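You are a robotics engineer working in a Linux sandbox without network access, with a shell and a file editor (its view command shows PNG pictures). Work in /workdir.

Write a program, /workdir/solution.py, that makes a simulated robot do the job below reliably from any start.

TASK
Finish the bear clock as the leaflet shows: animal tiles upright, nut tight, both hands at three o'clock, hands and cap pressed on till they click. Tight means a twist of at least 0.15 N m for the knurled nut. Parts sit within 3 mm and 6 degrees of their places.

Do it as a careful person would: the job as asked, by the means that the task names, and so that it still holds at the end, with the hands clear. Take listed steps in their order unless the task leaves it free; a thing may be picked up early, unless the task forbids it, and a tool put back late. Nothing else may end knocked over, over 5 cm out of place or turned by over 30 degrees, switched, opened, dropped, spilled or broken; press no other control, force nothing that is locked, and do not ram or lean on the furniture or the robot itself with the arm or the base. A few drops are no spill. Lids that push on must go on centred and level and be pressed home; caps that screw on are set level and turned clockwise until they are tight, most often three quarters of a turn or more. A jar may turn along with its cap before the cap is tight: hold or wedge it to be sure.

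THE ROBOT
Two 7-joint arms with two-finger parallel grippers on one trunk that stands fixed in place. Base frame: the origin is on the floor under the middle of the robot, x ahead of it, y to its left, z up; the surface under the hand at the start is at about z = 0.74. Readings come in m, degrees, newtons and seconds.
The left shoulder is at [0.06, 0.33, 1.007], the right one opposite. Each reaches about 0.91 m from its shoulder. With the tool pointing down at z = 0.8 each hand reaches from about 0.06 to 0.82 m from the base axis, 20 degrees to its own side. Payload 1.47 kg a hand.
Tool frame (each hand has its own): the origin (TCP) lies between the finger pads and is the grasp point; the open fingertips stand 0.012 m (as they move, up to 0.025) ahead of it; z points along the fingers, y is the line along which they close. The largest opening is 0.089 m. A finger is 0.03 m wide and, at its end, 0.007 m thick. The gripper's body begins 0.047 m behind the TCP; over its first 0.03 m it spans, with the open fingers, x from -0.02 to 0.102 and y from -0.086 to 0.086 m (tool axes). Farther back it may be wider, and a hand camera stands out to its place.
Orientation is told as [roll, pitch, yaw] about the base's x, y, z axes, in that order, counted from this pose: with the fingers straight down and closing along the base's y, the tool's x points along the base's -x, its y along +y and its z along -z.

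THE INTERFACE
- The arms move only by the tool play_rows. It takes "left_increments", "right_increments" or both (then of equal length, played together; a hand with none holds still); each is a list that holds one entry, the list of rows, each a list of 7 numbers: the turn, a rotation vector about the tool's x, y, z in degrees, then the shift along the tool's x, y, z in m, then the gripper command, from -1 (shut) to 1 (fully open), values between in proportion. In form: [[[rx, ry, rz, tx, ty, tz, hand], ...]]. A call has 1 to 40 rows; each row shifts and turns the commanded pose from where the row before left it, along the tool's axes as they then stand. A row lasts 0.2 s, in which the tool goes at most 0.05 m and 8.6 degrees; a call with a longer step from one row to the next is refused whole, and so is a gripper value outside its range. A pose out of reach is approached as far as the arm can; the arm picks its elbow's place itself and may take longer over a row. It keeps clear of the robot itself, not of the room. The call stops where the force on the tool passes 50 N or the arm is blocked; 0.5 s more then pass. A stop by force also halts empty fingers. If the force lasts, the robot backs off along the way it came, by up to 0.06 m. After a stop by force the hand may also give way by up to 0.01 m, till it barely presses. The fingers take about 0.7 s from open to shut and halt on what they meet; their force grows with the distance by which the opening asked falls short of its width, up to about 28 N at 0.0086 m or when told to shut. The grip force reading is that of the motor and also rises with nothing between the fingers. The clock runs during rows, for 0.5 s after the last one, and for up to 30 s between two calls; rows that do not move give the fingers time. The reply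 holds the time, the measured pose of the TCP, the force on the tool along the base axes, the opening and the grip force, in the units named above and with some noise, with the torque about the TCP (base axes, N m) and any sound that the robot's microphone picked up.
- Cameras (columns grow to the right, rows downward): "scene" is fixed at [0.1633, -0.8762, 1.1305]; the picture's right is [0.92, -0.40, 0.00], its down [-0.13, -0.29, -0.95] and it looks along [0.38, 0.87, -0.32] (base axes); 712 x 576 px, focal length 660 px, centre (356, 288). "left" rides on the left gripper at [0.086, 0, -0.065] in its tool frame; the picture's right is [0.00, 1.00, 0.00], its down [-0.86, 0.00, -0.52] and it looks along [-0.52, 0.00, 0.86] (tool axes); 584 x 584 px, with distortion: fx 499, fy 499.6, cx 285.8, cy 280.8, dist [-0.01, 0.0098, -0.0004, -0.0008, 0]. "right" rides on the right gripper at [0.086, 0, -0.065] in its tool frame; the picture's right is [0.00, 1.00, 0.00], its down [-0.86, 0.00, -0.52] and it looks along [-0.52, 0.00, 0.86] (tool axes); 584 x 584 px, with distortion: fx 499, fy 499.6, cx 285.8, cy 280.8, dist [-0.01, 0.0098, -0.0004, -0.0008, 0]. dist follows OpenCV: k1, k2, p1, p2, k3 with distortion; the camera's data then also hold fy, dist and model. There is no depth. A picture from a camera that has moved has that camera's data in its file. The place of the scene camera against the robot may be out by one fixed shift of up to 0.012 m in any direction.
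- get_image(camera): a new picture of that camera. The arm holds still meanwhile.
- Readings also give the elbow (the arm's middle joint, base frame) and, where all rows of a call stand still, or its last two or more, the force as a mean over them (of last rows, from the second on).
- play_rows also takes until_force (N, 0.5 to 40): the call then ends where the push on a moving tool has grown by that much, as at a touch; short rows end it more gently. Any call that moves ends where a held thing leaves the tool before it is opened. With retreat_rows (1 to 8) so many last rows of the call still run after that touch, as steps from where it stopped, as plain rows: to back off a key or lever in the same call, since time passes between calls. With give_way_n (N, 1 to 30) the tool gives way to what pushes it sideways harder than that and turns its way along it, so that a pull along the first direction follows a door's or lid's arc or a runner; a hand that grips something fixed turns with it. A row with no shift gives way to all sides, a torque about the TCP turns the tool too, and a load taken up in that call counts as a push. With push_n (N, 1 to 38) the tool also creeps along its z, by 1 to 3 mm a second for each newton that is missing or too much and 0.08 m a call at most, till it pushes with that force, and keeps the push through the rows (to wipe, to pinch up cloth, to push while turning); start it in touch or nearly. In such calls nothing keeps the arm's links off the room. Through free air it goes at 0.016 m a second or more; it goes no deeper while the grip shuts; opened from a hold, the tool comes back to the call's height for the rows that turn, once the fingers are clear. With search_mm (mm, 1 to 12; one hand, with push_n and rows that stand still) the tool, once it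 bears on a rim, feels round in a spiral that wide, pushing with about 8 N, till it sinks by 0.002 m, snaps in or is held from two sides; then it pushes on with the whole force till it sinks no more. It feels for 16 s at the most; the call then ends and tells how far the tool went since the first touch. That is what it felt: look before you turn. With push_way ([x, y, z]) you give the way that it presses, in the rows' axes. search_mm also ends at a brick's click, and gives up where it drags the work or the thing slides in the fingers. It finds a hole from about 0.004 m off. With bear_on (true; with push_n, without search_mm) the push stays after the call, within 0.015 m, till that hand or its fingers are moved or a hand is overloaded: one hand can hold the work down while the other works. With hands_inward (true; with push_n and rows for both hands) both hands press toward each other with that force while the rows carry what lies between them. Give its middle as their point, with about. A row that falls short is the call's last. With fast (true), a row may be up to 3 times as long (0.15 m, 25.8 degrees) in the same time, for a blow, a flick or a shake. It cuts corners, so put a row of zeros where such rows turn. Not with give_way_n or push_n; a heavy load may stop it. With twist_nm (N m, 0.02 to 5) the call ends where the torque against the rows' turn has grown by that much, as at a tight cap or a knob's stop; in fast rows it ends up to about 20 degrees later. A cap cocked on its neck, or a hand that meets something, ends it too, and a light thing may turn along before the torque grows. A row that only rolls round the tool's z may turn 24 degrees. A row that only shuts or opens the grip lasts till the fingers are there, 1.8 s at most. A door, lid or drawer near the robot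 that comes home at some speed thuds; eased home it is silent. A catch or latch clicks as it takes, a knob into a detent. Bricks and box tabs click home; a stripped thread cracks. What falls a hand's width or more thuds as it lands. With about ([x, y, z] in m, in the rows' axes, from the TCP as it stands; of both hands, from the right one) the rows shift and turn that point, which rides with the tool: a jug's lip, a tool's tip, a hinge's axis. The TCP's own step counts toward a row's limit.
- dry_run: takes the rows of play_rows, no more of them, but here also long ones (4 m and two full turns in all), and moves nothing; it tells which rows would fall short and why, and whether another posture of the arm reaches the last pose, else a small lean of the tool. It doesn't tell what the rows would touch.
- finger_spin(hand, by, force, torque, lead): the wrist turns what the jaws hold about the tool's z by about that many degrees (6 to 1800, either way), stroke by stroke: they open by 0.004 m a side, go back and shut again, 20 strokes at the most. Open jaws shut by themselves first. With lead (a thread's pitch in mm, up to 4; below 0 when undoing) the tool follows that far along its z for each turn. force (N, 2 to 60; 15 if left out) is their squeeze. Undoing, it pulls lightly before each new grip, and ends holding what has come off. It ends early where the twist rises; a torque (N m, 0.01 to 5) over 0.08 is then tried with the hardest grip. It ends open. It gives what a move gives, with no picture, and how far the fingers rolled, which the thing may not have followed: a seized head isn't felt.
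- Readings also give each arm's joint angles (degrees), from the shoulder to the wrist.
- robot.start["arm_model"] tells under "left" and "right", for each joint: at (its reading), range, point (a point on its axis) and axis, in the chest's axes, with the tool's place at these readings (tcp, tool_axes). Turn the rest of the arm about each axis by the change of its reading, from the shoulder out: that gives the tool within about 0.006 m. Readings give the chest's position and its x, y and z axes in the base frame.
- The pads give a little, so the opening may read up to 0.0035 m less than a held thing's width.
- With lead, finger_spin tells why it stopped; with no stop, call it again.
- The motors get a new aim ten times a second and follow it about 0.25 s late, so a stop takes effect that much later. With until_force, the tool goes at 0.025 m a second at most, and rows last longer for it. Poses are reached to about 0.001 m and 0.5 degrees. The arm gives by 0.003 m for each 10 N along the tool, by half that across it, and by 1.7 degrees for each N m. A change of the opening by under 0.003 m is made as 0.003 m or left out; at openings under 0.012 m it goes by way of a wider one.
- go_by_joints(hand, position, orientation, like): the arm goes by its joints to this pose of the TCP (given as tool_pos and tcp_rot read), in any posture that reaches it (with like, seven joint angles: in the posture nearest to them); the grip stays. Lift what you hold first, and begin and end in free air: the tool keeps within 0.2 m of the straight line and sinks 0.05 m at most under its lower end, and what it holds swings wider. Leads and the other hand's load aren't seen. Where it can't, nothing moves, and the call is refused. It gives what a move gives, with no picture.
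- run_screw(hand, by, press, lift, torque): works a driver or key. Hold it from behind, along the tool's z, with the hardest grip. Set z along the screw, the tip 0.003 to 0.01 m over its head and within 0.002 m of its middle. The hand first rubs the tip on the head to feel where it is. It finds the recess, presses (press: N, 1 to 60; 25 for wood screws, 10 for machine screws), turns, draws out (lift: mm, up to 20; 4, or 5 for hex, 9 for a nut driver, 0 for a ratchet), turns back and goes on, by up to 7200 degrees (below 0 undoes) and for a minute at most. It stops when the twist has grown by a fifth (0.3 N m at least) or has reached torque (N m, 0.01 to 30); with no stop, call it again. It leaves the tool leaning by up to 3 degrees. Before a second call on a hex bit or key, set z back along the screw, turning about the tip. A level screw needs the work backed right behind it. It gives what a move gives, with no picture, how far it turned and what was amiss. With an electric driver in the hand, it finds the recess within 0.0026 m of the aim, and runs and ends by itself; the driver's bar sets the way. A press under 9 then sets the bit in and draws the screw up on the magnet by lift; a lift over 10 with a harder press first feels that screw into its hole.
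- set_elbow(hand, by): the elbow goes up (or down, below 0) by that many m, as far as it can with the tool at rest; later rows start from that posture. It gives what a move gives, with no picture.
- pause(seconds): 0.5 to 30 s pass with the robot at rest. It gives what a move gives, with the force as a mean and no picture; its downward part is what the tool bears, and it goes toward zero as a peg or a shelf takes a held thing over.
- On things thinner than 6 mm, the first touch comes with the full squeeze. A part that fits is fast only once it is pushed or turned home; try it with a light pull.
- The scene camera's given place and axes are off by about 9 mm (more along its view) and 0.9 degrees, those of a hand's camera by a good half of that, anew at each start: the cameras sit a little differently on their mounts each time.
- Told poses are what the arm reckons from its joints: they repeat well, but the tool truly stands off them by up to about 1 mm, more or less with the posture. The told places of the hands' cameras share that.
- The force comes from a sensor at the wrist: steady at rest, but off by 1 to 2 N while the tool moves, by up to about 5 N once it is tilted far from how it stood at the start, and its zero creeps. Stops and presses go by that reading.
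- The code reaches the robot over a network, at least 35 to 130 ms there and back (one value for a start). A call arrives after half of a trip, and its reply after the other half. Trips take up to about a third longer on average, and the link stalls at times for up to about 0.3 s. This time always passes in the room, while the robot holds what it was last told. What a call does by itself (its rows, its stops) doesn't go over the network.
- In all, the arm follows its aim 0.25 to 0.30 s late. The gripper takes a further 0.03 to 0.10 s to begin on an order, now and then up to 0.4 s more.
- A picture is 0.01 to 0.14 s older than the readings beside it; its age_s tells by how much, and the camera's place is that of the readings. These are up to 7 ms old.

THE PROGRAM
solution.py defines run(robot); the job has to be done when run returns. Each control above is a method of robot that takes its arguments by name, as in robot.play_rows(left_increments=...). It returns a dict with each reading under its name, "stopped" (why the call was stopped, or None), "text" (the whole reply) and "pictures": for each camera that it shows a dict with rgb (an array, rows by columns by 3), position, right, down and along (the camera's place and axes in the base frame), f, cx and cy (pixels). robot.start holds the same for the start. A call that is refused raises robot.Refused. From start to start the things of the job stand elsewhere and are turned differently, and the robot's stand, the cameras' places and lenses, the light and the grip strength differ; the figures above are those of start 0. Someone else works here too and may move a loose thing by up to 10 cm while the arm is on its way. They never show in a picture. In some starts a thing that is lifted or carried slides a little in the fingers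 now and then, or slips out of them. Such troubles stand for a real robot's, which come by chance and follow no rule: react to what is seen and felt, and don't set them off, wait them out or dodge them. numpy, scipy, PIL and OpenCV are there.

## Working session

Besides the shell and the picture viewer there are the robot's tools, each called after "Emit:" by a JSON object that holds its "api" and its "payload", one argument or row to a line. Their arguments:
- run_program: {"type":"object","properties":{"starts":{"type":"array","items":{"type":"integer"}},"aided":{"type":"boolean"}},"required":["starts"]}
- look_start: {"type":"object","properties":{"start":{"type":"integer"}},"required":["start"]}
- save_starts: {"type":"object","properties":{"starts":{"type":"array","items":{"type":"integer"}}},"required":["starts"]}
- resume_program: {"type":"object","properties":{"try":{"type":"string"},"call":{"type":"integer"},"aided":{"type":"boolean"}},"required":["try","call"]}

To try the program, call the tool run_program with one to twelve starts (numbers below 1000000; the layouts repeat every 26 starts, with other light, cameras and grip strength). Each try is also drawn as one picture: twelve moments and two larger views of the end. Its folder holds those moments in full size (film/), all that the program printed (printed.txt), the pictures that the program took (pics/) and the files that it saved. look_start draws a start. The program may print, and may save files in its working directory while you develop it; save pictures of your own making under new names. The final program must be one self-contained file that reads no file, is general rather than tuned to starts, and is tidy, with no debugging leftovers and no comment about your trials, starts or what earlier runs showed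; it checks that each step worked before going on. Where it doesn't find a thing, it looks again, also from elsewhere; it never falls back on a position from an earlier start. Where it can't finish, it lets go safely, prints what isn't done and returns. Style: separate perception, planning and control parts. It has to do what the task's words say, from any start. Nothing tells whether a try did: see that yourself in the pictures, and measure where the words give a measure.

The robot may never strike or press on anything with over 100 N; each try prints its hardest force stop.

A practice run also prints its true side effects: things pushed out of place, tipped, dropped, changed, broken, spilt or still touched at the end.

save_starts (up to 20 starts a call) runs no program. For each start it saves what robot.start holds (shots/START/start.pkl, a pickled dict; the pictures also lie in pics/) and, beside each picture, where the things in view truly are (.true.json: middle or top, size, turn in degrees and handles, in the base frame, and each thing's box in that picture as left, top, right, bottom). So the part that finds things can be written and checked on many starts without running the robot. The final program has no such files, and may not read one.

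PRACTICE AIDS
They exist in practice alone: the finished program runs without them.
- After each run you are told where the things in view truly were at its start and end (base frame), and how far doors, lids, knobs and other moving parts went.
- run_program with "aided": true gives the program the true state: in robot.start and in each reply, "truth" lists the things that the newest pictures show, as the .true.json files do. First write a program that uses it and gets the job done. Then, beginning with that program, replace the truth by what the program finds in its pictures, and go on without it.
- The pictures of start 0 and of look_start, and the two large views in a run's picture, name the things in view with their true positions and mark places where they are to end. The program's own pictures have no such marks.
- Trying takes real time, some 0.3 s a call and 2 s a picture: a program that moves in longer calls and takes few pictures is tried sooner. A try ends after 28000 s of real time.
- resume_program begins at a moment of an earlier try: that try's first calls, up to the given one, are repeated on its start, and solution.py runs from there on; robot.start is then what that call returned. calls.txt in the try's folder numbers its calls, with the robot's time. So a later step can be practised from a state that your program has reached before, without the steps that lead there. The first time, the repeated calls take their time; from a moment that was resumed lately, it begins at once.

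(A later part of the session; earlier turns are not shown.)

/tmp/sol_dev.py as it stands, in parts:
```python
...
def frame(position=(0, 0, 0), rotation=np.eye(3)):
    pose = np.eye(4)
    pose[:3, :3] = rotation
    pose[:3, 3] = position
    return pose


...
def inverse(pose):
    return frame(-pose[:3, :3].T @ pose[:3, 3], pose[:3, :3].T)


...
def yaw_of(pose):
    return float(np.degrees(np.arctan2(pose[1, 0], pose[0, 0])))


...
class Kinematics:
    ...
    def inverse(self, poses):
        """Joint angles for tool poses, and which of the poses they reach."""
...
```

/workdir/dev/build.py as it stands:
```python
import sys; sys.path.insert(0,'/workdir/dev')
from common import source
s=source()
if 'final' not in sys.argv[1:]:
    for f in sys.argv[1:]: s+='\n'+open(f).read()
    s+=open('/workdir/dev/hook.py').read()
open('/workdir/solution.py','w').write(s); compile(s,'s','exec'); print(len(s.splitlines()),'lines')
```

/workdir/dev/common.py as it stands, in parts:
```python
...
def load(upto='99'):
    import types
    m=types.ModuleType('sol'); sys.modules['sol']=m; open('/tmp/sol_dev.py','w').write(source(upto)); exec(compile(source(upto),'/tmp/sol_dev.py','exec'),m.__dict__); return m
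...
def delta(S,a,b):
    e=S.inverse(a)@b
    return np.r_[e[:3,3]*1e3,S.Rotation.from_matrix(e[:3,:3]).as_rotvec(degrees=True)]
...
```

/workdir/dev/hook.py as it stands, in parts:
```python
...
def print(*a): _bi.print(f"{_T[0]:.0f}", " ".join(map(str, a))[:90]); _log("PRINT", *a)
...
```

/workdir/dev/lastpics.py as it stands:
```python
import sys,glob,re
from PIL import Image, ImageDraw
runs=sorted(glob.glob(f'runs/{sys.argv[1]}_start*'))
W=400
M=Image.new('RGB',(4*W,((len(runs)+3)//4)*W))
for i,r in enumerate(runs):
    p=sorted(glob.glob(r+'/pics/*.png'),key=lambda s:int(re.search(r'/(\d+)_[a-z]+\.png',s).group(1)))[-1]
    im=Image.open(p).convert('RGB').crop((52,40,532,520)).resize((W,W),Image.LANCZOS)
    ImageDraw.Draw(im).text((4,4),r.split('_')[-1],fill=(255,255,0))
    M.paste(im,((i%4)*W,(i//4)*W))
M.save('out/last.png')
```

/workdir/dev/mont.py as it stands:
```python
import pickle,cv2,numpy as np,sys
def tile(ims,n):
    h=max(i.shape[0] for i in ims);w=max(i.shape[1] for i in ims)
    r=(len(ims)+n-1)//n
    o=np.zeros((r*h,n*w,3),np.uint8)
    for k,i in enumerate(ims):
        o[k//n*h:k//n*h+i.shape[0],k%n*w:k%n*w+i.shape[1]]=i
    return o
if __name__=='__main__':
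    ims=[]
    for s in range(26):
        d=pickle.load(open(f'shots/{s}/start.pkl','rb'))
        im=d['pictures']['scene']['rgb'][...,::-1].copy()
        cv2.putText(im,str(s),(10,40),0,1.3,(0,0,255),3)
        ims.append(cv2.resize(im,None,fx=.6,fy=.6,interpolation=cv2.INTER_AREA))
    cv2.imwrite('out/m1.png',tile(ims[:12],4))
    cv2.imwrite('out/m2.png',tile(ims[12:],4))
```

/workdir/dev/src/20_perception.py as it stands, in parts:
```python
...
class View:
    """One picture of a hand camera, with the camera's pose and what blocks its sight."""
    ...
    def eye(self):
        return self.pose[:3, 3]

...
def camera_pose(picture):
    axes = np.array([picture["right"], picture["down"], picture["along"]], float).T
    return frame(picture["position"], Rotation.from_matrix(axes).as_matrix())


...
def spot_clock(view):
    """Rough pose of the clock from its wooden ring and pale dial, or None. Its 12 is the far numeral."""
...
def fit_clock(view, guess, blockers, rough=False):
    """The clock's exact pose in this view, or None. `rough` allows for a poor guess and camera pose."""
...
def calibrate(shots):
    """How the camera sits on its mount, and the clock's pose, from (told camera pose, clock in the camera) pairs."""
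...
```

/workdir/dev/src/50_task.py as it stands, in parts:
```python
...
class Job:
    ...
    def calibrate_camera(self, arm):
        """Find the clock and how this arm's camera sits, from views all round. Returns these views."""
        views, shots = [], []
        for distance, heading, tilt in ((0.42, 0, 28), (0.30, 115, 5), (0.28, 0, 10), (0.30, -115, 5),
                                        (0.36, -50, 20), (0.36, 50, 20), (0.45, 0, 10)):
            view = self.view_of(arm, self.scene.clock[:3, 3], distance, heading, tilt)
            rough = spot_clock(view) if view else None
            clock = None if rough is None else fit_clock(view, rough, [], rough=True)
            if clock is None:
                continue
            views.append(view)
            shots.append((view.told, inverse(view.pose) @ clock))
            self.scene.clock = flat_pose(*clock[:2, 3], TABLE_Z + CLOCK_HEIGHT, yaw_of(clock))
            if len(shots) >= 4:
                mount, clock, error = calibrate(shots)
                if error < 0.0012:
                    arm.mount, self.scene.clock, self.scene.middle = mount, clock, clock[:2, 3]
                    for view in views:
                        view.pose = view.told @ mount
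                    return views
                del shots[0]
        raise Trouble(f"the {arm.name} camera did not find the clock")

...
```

View /workdir/out/a.png

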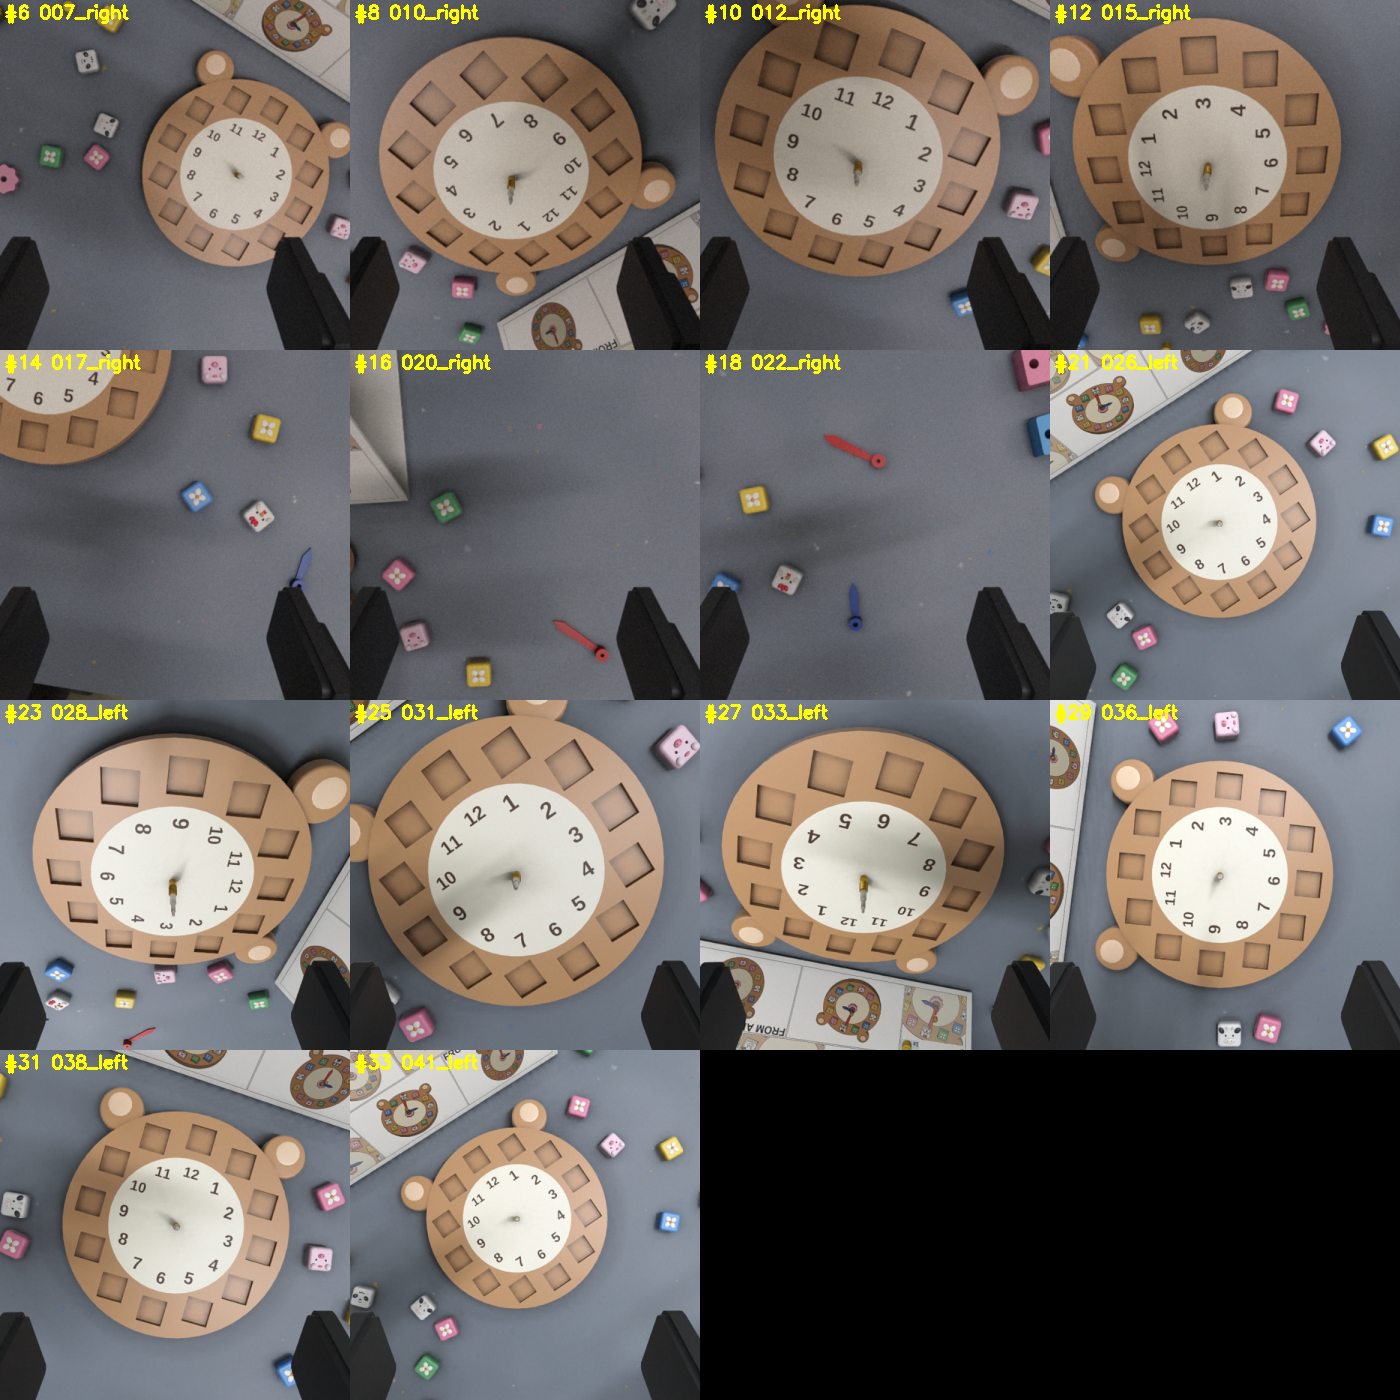

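```bash
cd /workdir && cat runs/044_start2021/pics/026_left.json; echo; sed -n 1,127p dev/src/20_perception.py; cat dev/common.py | head -40
```

```text
{"position": [0.7006, -0.1031, 1.1897], "right": [-0.5594, -0.8289, 0.0018], "down": [-0.8276, 0.5587, 0.0551], "along": [-0.0466, 0.0293, -0.9984], "f": 499.0, "cx": 285.8, "cy": 280.8, "fy": 499.6, "dist": [-0.01, 0.0098, -0.0004, -0.0008, 0], "model": "radial", "age_s": 0.086}
# ======================================================================================
# Perception
# ======================================================================================

Sighting = namedtuple("Sighting", "kind pose quality")
Matches = namedtuple("Matches", "points normals pixels weights")


class View:
    """One picture of a hand camera, with the camera's pose and what blocks its sight."""

    def __init__(self, picture, mount, tool, opening):
        self.rgb = np.asarray(picture["rgb"], np.float32)
        self.told = camera_pose(picture)
        self.pose = self.told @ mount
        self.tool = tool
        self.fingers = finger_boxes(tool, opening)
        self.focal = np.array([picture["f"], picture.get("fy", picture["f"])], float)
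        self.centre = np.array([picture["cx"], picture["cy"]], float)
        self.distortion = np.array(picture.get("dist", np.zeros(5)), float)

    @property
    def eye(self):
        return self.pose[:3, 3]

    def project(self, points):
        local = (points - self.eye) @ self.pose[:3, :3]
        depth = np.maximum(local[..., 2], 1e-3)
        x, y = np.clip(local[..., 0] / depth, -2, 2), np.clip(local[..., 1] / depth, -2, 2)
        k1, k2, p1, p2, k3 = self.distortion
        r2 = np.minimum(x * x + y * y, 1.5)
        radial = 1 + r2 * (k1 + r2 * (k2 + r2 * k3))
        return self.centre + self.focal * np.stack([x * radial + 2 * p1 * x * y + p2 * (r2 + 2 * x * x),
                                                    y * radial + 2 * p2 * x * y + p1 * (r2 + 2 * y * y)], -1)

    def sees(self, points, blockers=(), border=4):
        pixels = self.project(points)
        inside = ((pixels > border) & (pixels < np.array(self.rgb.shape[1::-1]) - 1 - border)).all(-1)
        return inside & ~hidden_by([*self.fingers, *blockers], self.eye, points)

    def colours_at(self, points):
        return sample(self.rgb, self.project(points))

    def pixels_per_metre(self, point):
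        return self.focal[0] / max((point - self.eye) @ self.pose[:3, 2], 0.02)

    def trace(self, contour, pose):
        """Pixels of a contour and its outward normals in the picture."""
        pixels = self.project(apply(pose, contour.points))
        along = unit(self.project(apply(pose, contour.points + 1e-4 * contour.tangents)) - pixels)
        return pixels, np.stack([-along[:, 1], along[:, 0]], 1)


def camera_pose(picture):
    axes = np.array([picture["right"], picture["down"], picture["along"]], float).T
    return frame(picture["position"], Rotation.from_matrix(axes).as_matrix())


def sample(image, pixels):
    """Interpolated values of an image at an array of pixels."""
    shape = pixels.shape[:-1]
    flat = pixels.reshape(-1, 2).astype(np.float32)
    count = len(flat)
    flat = np.concatenate([flat, np.zeros((-count % 512 + 512, 2), np.float32)]).reshape(-1, 512, 2)
    values = cv2.remap(image, flat, None, cv2.INTER_LINEAR, borderMode=cv2.BORDER_REPLICATE)
    return values.reshape(-1, *image.shape[2:])[:count].reshape(*shape, *image.shape[2:])


def log_colour(rgb):
    return np.log(np.asarray(rgb, np.float32) + 8)


def chroma(logs):
    return np.stack([logs[..., 0] - logs[..., 1], logs[..., 2] - logs[..., 1]], -1)


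# ---- Fitting a model's edges to a picture ---------------------------------------------

def match_edges(view, contour, pose, reach, blockers=()):
    """For each visible contour point, the clearest edge within `reach` pixels along its normal."""
    contour = selected(contour, view.sees(apply(pose, contour.points), blockers))
    pixels, normals = view.trace(contour, pose)
    steps = np.arange(-2 * (int(reach) + 3), 2 * (int(reach) + 3) + 1) / 2
    line = pixels[:, None] + normals[:, None] * steps[:, None]
    aside = (normals[:, ::-1] * (1, -1))[:, None]
    profile = sum(sample(view.rgb, line + k * aside) for k in (-1, 0, 1)) / 3
    slope = np.linalg.norm(gaussian_filter1d(profile, 1.6, axis=1, order=1), axis=2)
    contrast = slope / (gaussian_filter1d(profile.mean(2), 4, axis=1) + 25)
    peaks = np.zeros_like(slope)
    peaks[:, 1:-1] = (slope[:, 1:-1] >= slope[:, :-2]) & (slope[:, 1:-1] > slope[:, 2:])
    merit = peaks * np.sqrt(contrast) * np.exp(-0.5 * (steps / reach) ** 2) * (np.abs(steps) <= reach + 0.5)
    best = np.clip(merit.argmax(1), 1, len(steps) - 2)
    rows = np.arange(len(best))
    before, top, after = slope[rows, best - 1], slope[rows, best], slope[rows, best + 1]
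    offset = steps[best] + 0.25 * (before - after) / np.minimum(before - 2 * top + after, -1e-6)
    weights = np.clip((contrast[rows, best] - 0.008) / 0.025, 0, 1) * (merit[rows, best] > 0)
    return Matches(contour.points, normals, pixels + normals * np.clip(offset, -reach - 1, reach + 1)[:, None], weights)


def align(view, guess, match, spread, reaches, axes=np.eye(4)):
    """The pose near `guess` that best explains the matches, and the share of them that agree with it.

    `spread` tells how far the guess may be off: three shifts (mm) and three turns (degrees), along
    and about `axes`, which are given in the thing's own frame.
    """
    spread = np.concatenate([MM * np.array(spread[:3]), np.radians(spread[3:])])
    pivot, back, delta = guess @ axes, inverse(axes), np.zeros(6)
    for reach in reaches:
        found = match(pivot @ nudge(delta) @ back, reach)
        if len(found.points) < 12:
            return guess, 0.0

        def misfit(d):
            return ((view.project(apply(pivot @ nudge(d) @ back, found.points)) - found.pixels) * found.normals).sum(1)

        error = misfit(delta)
        slopes = np.stack([(misfit(delta + 1e-5 * axis) - error) / 1e-5 for axis in np.eye(6)], 1)
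        for _ in range(5):
            weighted = slopes.T * (found.weights / (1 + (error / (0.5 * reach)) ** 2) ** 2)
            step = -np.linalg.solve(weighted @ slopes + np.diag(spread ** -2), weighted @ error + delta / spread ** 2)
            delta = delta + step
            error = error + slopes @ step
    return pivot @ nudge(delta) @ back, float(np.mean(np.minimum(found.weights, 1) * (np.abs(error) < 1.0)))


# ---- The clock ------------------------------------------------------------------------

import sys,glob,json,pickle,time,os
sys.path.insert(0,'/workdir/dev')
import numpy as np,cv2
from mont import tile
np.set_printoptions(precision=2,suppress=True,linewidth=200)
def source(upto='99'):
    return ''.join(open(f).read() for f in sorted(glob.glob('/workdir/dev/src/*.py')) if os.path.basename(f)[:2]<=upto)
def load(upto='99'):
    import types
    m=types.ModuleType('sol'); sys.modules['sol']=m; open('/tmp/sol_dev.py','w').write(source(upto)); exec(compile(source(upto),'/tmp/sol_dev.py','exec'),m.__dict__); return m
def tool_of(S,read,h):
    return S.frame(read[h+'_tool_pos'],S.Rotation.from_euler('xyz',read[h+'_tcp_rot'],degrees=True).as_matrix()@np.diag([-1.,1,-1]))
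def draw(S,im,view,kind,pose,col=(0,255,0),sc=1):
    c=S.joined(*S.part_contours(kind,S.apply(S.inverse(pose),view.eye)))
    for u in view.project(S.apply(pose,c.points)):
        cv2.circle(im,tuple(np.round(((u+.5)*sc-.5)*16).astype(int)),8,col,-1,cv2.LINE_AA,4)
def kinds(S): return {k.name:k for k in S.TILES+S.FITTINGS}
def events(run):
    if not os.path.isdir(run): run=sorted(glob.glob(f'/workdir/runs/{int(run):03d}_*'))[0]
    return pickle.load(open(run+'/ev.pkl','rb'))
def view_of(S,D,i):
    e=D['ev'][i]; p=dict(e['pic']); p['rgb']=cv2.imdecode(p['rgb'],1)
    return S.View(p,D['mounts'][e['arm']],e['tool'],e['opening'])
def bgr(v,sc=1,gamma=1):
    im=(255*(v.rgb[...,::-1]/255)**gamma).astype(np.uint8).copy()
    return im if sc==1 else cv2.resize(im,None,fx=sc,fy=sc,interpolation=cv2.INTER_CUBIC)
def dots(im,px,col,sc=1):
    for u in px: cv2.circle(im,tuple(np.round(((u+.5)*sc-.5)*16).astype(int)),8,col,-1,cv2.LINE_AA,4)
def delta(S,a,b):
    e=S.inverse(a)@b
    return np.r_[e[:3,3]*1e3,S.Rotation.from_matrix(e[:3,:3]).as_rotvec(degrees=True)]
def crop(im,c,r):
    x,y=np.round(c).astype(int); return cv2.copyMakeBorder(im,r,r,r,r,0)[max(y,0):max(y,0)+2*r,max(x,0):max(x,0)+2*r]
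```

```bash
cd /workdir && cat > dev/t35.py <<'E'
from common import *
S=load()
ax=np.array([[0,1,0],[-0.857,0,-0.515],[-0.515,0,0.857]]).T
CAM=S.frame((0.086,0,-0.065),S.Rotation.from_matrix(ax).as_matrix())
def view(f):
    p=json.load(open(f[:-4]+'.json')); p['rgb']=cv2.imread(f)[...,::-1]
    return S.View(p,np.eye(4),S.camera_pose(p)@S.inverse(CAM),0.089)
if __name__=='__main__':
    run=sys.argv[1]
    Q=[]
    al=S.align
    def al2(*a,**k):
        r=al(*a,**k); Q.append(r[1]); return r
    S.align=al2
    for cam,n in (('right',4),('left',7)):
        shots=[]
        for f in [f for f in sorted(glob.glob(run+f'/pics/*_{cam}.png')) if '/000' not in f][:n]:
            v=view(f); r=S.spot_clock(v); c=None if r is None else S.fit_clock(v,r,[],rough=True)
            print(os.path.basename(f),None if r is None else (r[:3,3]*1e3,round(S.yaw_of(r),1)),np.round(Q[-2:],2),None if c is None else (c[:3,3]*1e3,S.Rotation.from_matrix(c[:3,:3]).as_rotvec(degrees=True)))
            if c is None: continue
            shots.append((v.told,S.inverse(v.pose)@c))
            if len(shots)>=4:
                m,cl,e=S.calibrate(shots[-4:]); print('   last4',delta(S,np.eye(4),m),cl[:3,3]*1e3,round(e*1e3,2))
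        m,cl,e=S.calibrate(shots); print('   all',delta(S,np.eye(4),m),cl[:3,3]*1e3,round(e*1e3,2))
        for t,s in shots: print('      ',delta(S,cl,t@m@s))
E
cd dev && OMP_NUM_THREADS=1 python t35.py ../runs/044_start2021; cd ..; grep -h "calib" runs/02[25]_*/log.txt runs/034_*/log.txt runs/043_*/log.txt | awk '{print $NF}' | sort -n | tr '\n' ' '
```

```text
007_right.png (array([678., -80., 770.]), 1.0) [1.   0.98] (array([677.22, -82.6 , 762.64]), array([ 0.89, -0.01, -0.1 ]))
010_right.png (array([678., -96., 770.]), 2.5) [1. 1.] (array([679.51, -98.3 , 764.28]), array([ 0.05,  0.73, -0.37]))
012_right.png (array([680., -86., 770.]), -2.0) [0.99 0.99] (array([676.19, -85.46, 764.37]), array([ 0.58, -0.16, -0.24]))
015_right.png (array([690., -90., 770.]), 1.0) [1. 1.] (array([688.49, -87.97, 764.29]), array([-0.53, -0.26, -0.29]))
   last4 [ 3.52 -3.28 -6.73 -0.53  0.67 -0.1 ] [681.51 -90.63 770.22] 0.68
   all [ 3.52 -3.28 -6.73 -0.53  0.67 -0.1 ] [681.51 -90.63 770.22] 0.68
       [-0.08  0.6   0.34  0.05  0.12 -0.02]
       [ 0.43 -0.16 -0.06  0.1  -0.04 -0.04]
       [-0.12 -0.2   0.03 -0.16  0.13  0.03]
       [-0.24 -0.24 -0.21  0.03  0.27  0.03]
026_left.png (array([678., -86., 770.]), -2.0) [1. 1.] (array([678.45, -85.45, 777.44]), array([ 0.11, -0.1 ,  0.22]))
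028_left.png (array([ 678., -102.,  770.]), 0.5) [1.   0.99] (array([680.48, -92.71, 779.68]), array([0.03, 0.41, 0.03]))
031_left.png (array([676., -88., 770.]), -0.5) [1. 1.] (array([679.  , -86.6 , 778.29]), array([ 0.14, -0.12,  0.25]))
033_left.png (array([688., -88., 770.]), 1.0) [1. 1.] (array([683.64, -91.68, 778.4 ]), array([-0.21,  0.33, -0.05]))
   last4 [ 0.2  -6.77  6.54 -0.07  0.28 -0.  ] [682.07 -90.73 770.26] 1.49
036_left.png (array([682., -84., 770.]), -1.5) [1. 1.] (array([683.47, -83.75, 777.35]), array([-0.01, -0.06,  0.28]))
   last4 [ 0.43 -6.77  6.75 -0.04  0.24  0.05] [682.13 -90.68 770.06] 1.62
038_left.png (array([674., -92., 770.]), -1.5) [1. 1.] (array([675.28, -90.7 , 776.73]), array([0.29, 0.1 , 0.25]))
   last4 [ 0.21 -6.47  7.06  0.    0.26 -0.17] [682.15 -90.49 769.7 ] 1.46
041_left.png (array([678., -86., 770.]), -2.0) [1. 1.] (array([678.25, -85.18, 777.42]), array([ 0.1 , -0.08,  0.28]))
   last4 [ 0.45 -6.68  7.04 -0.04  0.22 -0.1 ] [682.1  -90.44 769.75] 1.42
   all [ 0.37 -6.81  6.82 -0.04  0.26  0.02] [682.13 -90.7  770.06] 1.69
       [ 0.15 -0.02  0.2  -0.08  0.08 -0.  ]
       [-0.07 -0.5   0.25  0.01  0.19 -0.05]
       [ 0.22 -0.12  0.23 -0.04  0.06  0.07]
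       [-0.22  0.3  -1.08  0.01  0.35 -0.14]
       [0.06 0.37 0.33 0.   0.2  0.05]
       [-0.18 -0.04 -0.28  0.03  0.06  0.02]
       [ 0.04  0.01  0.37 -0.08  0.1   0.05]
0.22 0.24 0.24 0.24 0.25 0.27 0.28 0.29 0.29 0.3 0.31 0.31 0.32 0.33 0.33 0.33 0.34 0.34 0.35 0.35 0.36 0.36 0.36 0.36 0.38 0.38 0.38 0.38 0.4 0.4 0.4 0.41 0.42 0.43 0.43 0.43 0.43 0.45 0.46 0.46 0.47 0.47 0.47 0.48 0.48 0.48 0.5 0.51 0.52 0.52 0.52 0.54 0.56 0.56 0.56 0.57 0.58 0.58 0.59 0.62 0.62 0.62 0.64 0.66 0.7 0.7 0.7 0.71 0.74 0.75 0.82 0.83 0.85 0.88 0.88 1.19 
```

```bash
cd /workdir/dev && cat > t36.py <<'E'
from t35 import *
out=[]
runs=[r for r in sorted(glob.glob('../runs/*')) if int(os.path.basename(r)[:3]) in (22,25,26,35,36,44)]
for run in runs:
    for cam in ('right','left'):
        shots=[]
        for f in [f for f in sorted(glob.glob(run+f'/pics/*_{cam}.png')) if '/000' not in f][:4]:
            v=view(f); r=S.spot_clock(v); c=None if r is None else S.fit_clock(v,r,[],rough=True)
            if c is None: print('no fit',f, r is None); continue
            shots.append((v.told,S.inverse(v.pose)@c))
        if len(shots)==4:
            m,cl,e=S.calibrate(shots); out.append((round(e*1e3,2),os.path.basename(run),cam))
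out.sort(); print(len(out),np.percentile([o[0] for o in out],[10,50,90,97])); print(out[-10:])
E
OMP_NUM_THREADS=1 python t36.py
```

```text
144 [0.27 0.45 0.75 0.92]
[(0.82, '025_start70', 'left'), (0.83, '025_start66', 'left'), (0.85, '022_start59', 'right'), (0.85, '026_start1014', 'left'), (0.86, '036_start1039', 'right'), (0.95, '026_start77', 'left'), (1.02, '026_start1018', 'right'), (1.08, '035_start1028', 'left'), (1.49, '044_start2021', 'left'), (1.51, '036_start2003', 'right')]
```

```bash
cd /workdir && python - <<'E'
p='dev/src/50_task.py'
s=open(p).read()
old='''        for distance, heading, tilt in ((0.42, 0, 28), (0.30, 115, 5), (0.28, 0, 10), (0.30, -115, 5),
                                        (0.36, -50, 20), (0.36, 50, 20), (0.45, 0, 10)):
'''
new='''        for distance, heading, tilt in 2 * ((0.42, 0, 28), (0.30, 115, 5), (0.28, 0, 10), (0.30, -115, 5),
                                            (0.36, -50, 20), (0.36, 50, 20), (0.45, 0, 10)):
'''
assert old in s; s=s.replace(old,new)
old='''                if error < 0.0012:
'''
new='''                if error < 0.0025:                                       # the arm's own errors stay below this
'''
assert old in s; s=s.replace(old,new)
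open(p,'w').write(s)
E
python dev/build.py final && python dev/lint.py | grep -v "unused local"; cp solution.py dev/final_4.py; md5sum solution.py; diff dev/final_3.py solution.py; python dev/lastpics.py 044
```

```text
1951 lines
unused globals ['run']
long lines []
a4f1d55d3a41e335bc20b52b776ec58d  solution.py
1655,1656c1655,1656
<         for distance, heading, tilt in ((0.42, 0, 28), (0.30, 115, 5), (0.28, 0, 10), (0.30, -115, 5),
<                                         (0.36, -50, 20), (0.36, 50, 20), (0.45, 0, 10)):
---
>         for distance, heading, tilt in 2 * ((0.42, 0, 28), (0.30, 115, 5), (0.28, 0, 10), (0.30, -115, 5),
>                                             (0.36, -50, 20), (0.36, 50, 20), (0.45, 0, 10)):
1667c1667
<                 if error < 0.0012:
---
>                 if error < 0.0025:                                       # the arm's own errors stay below this
```

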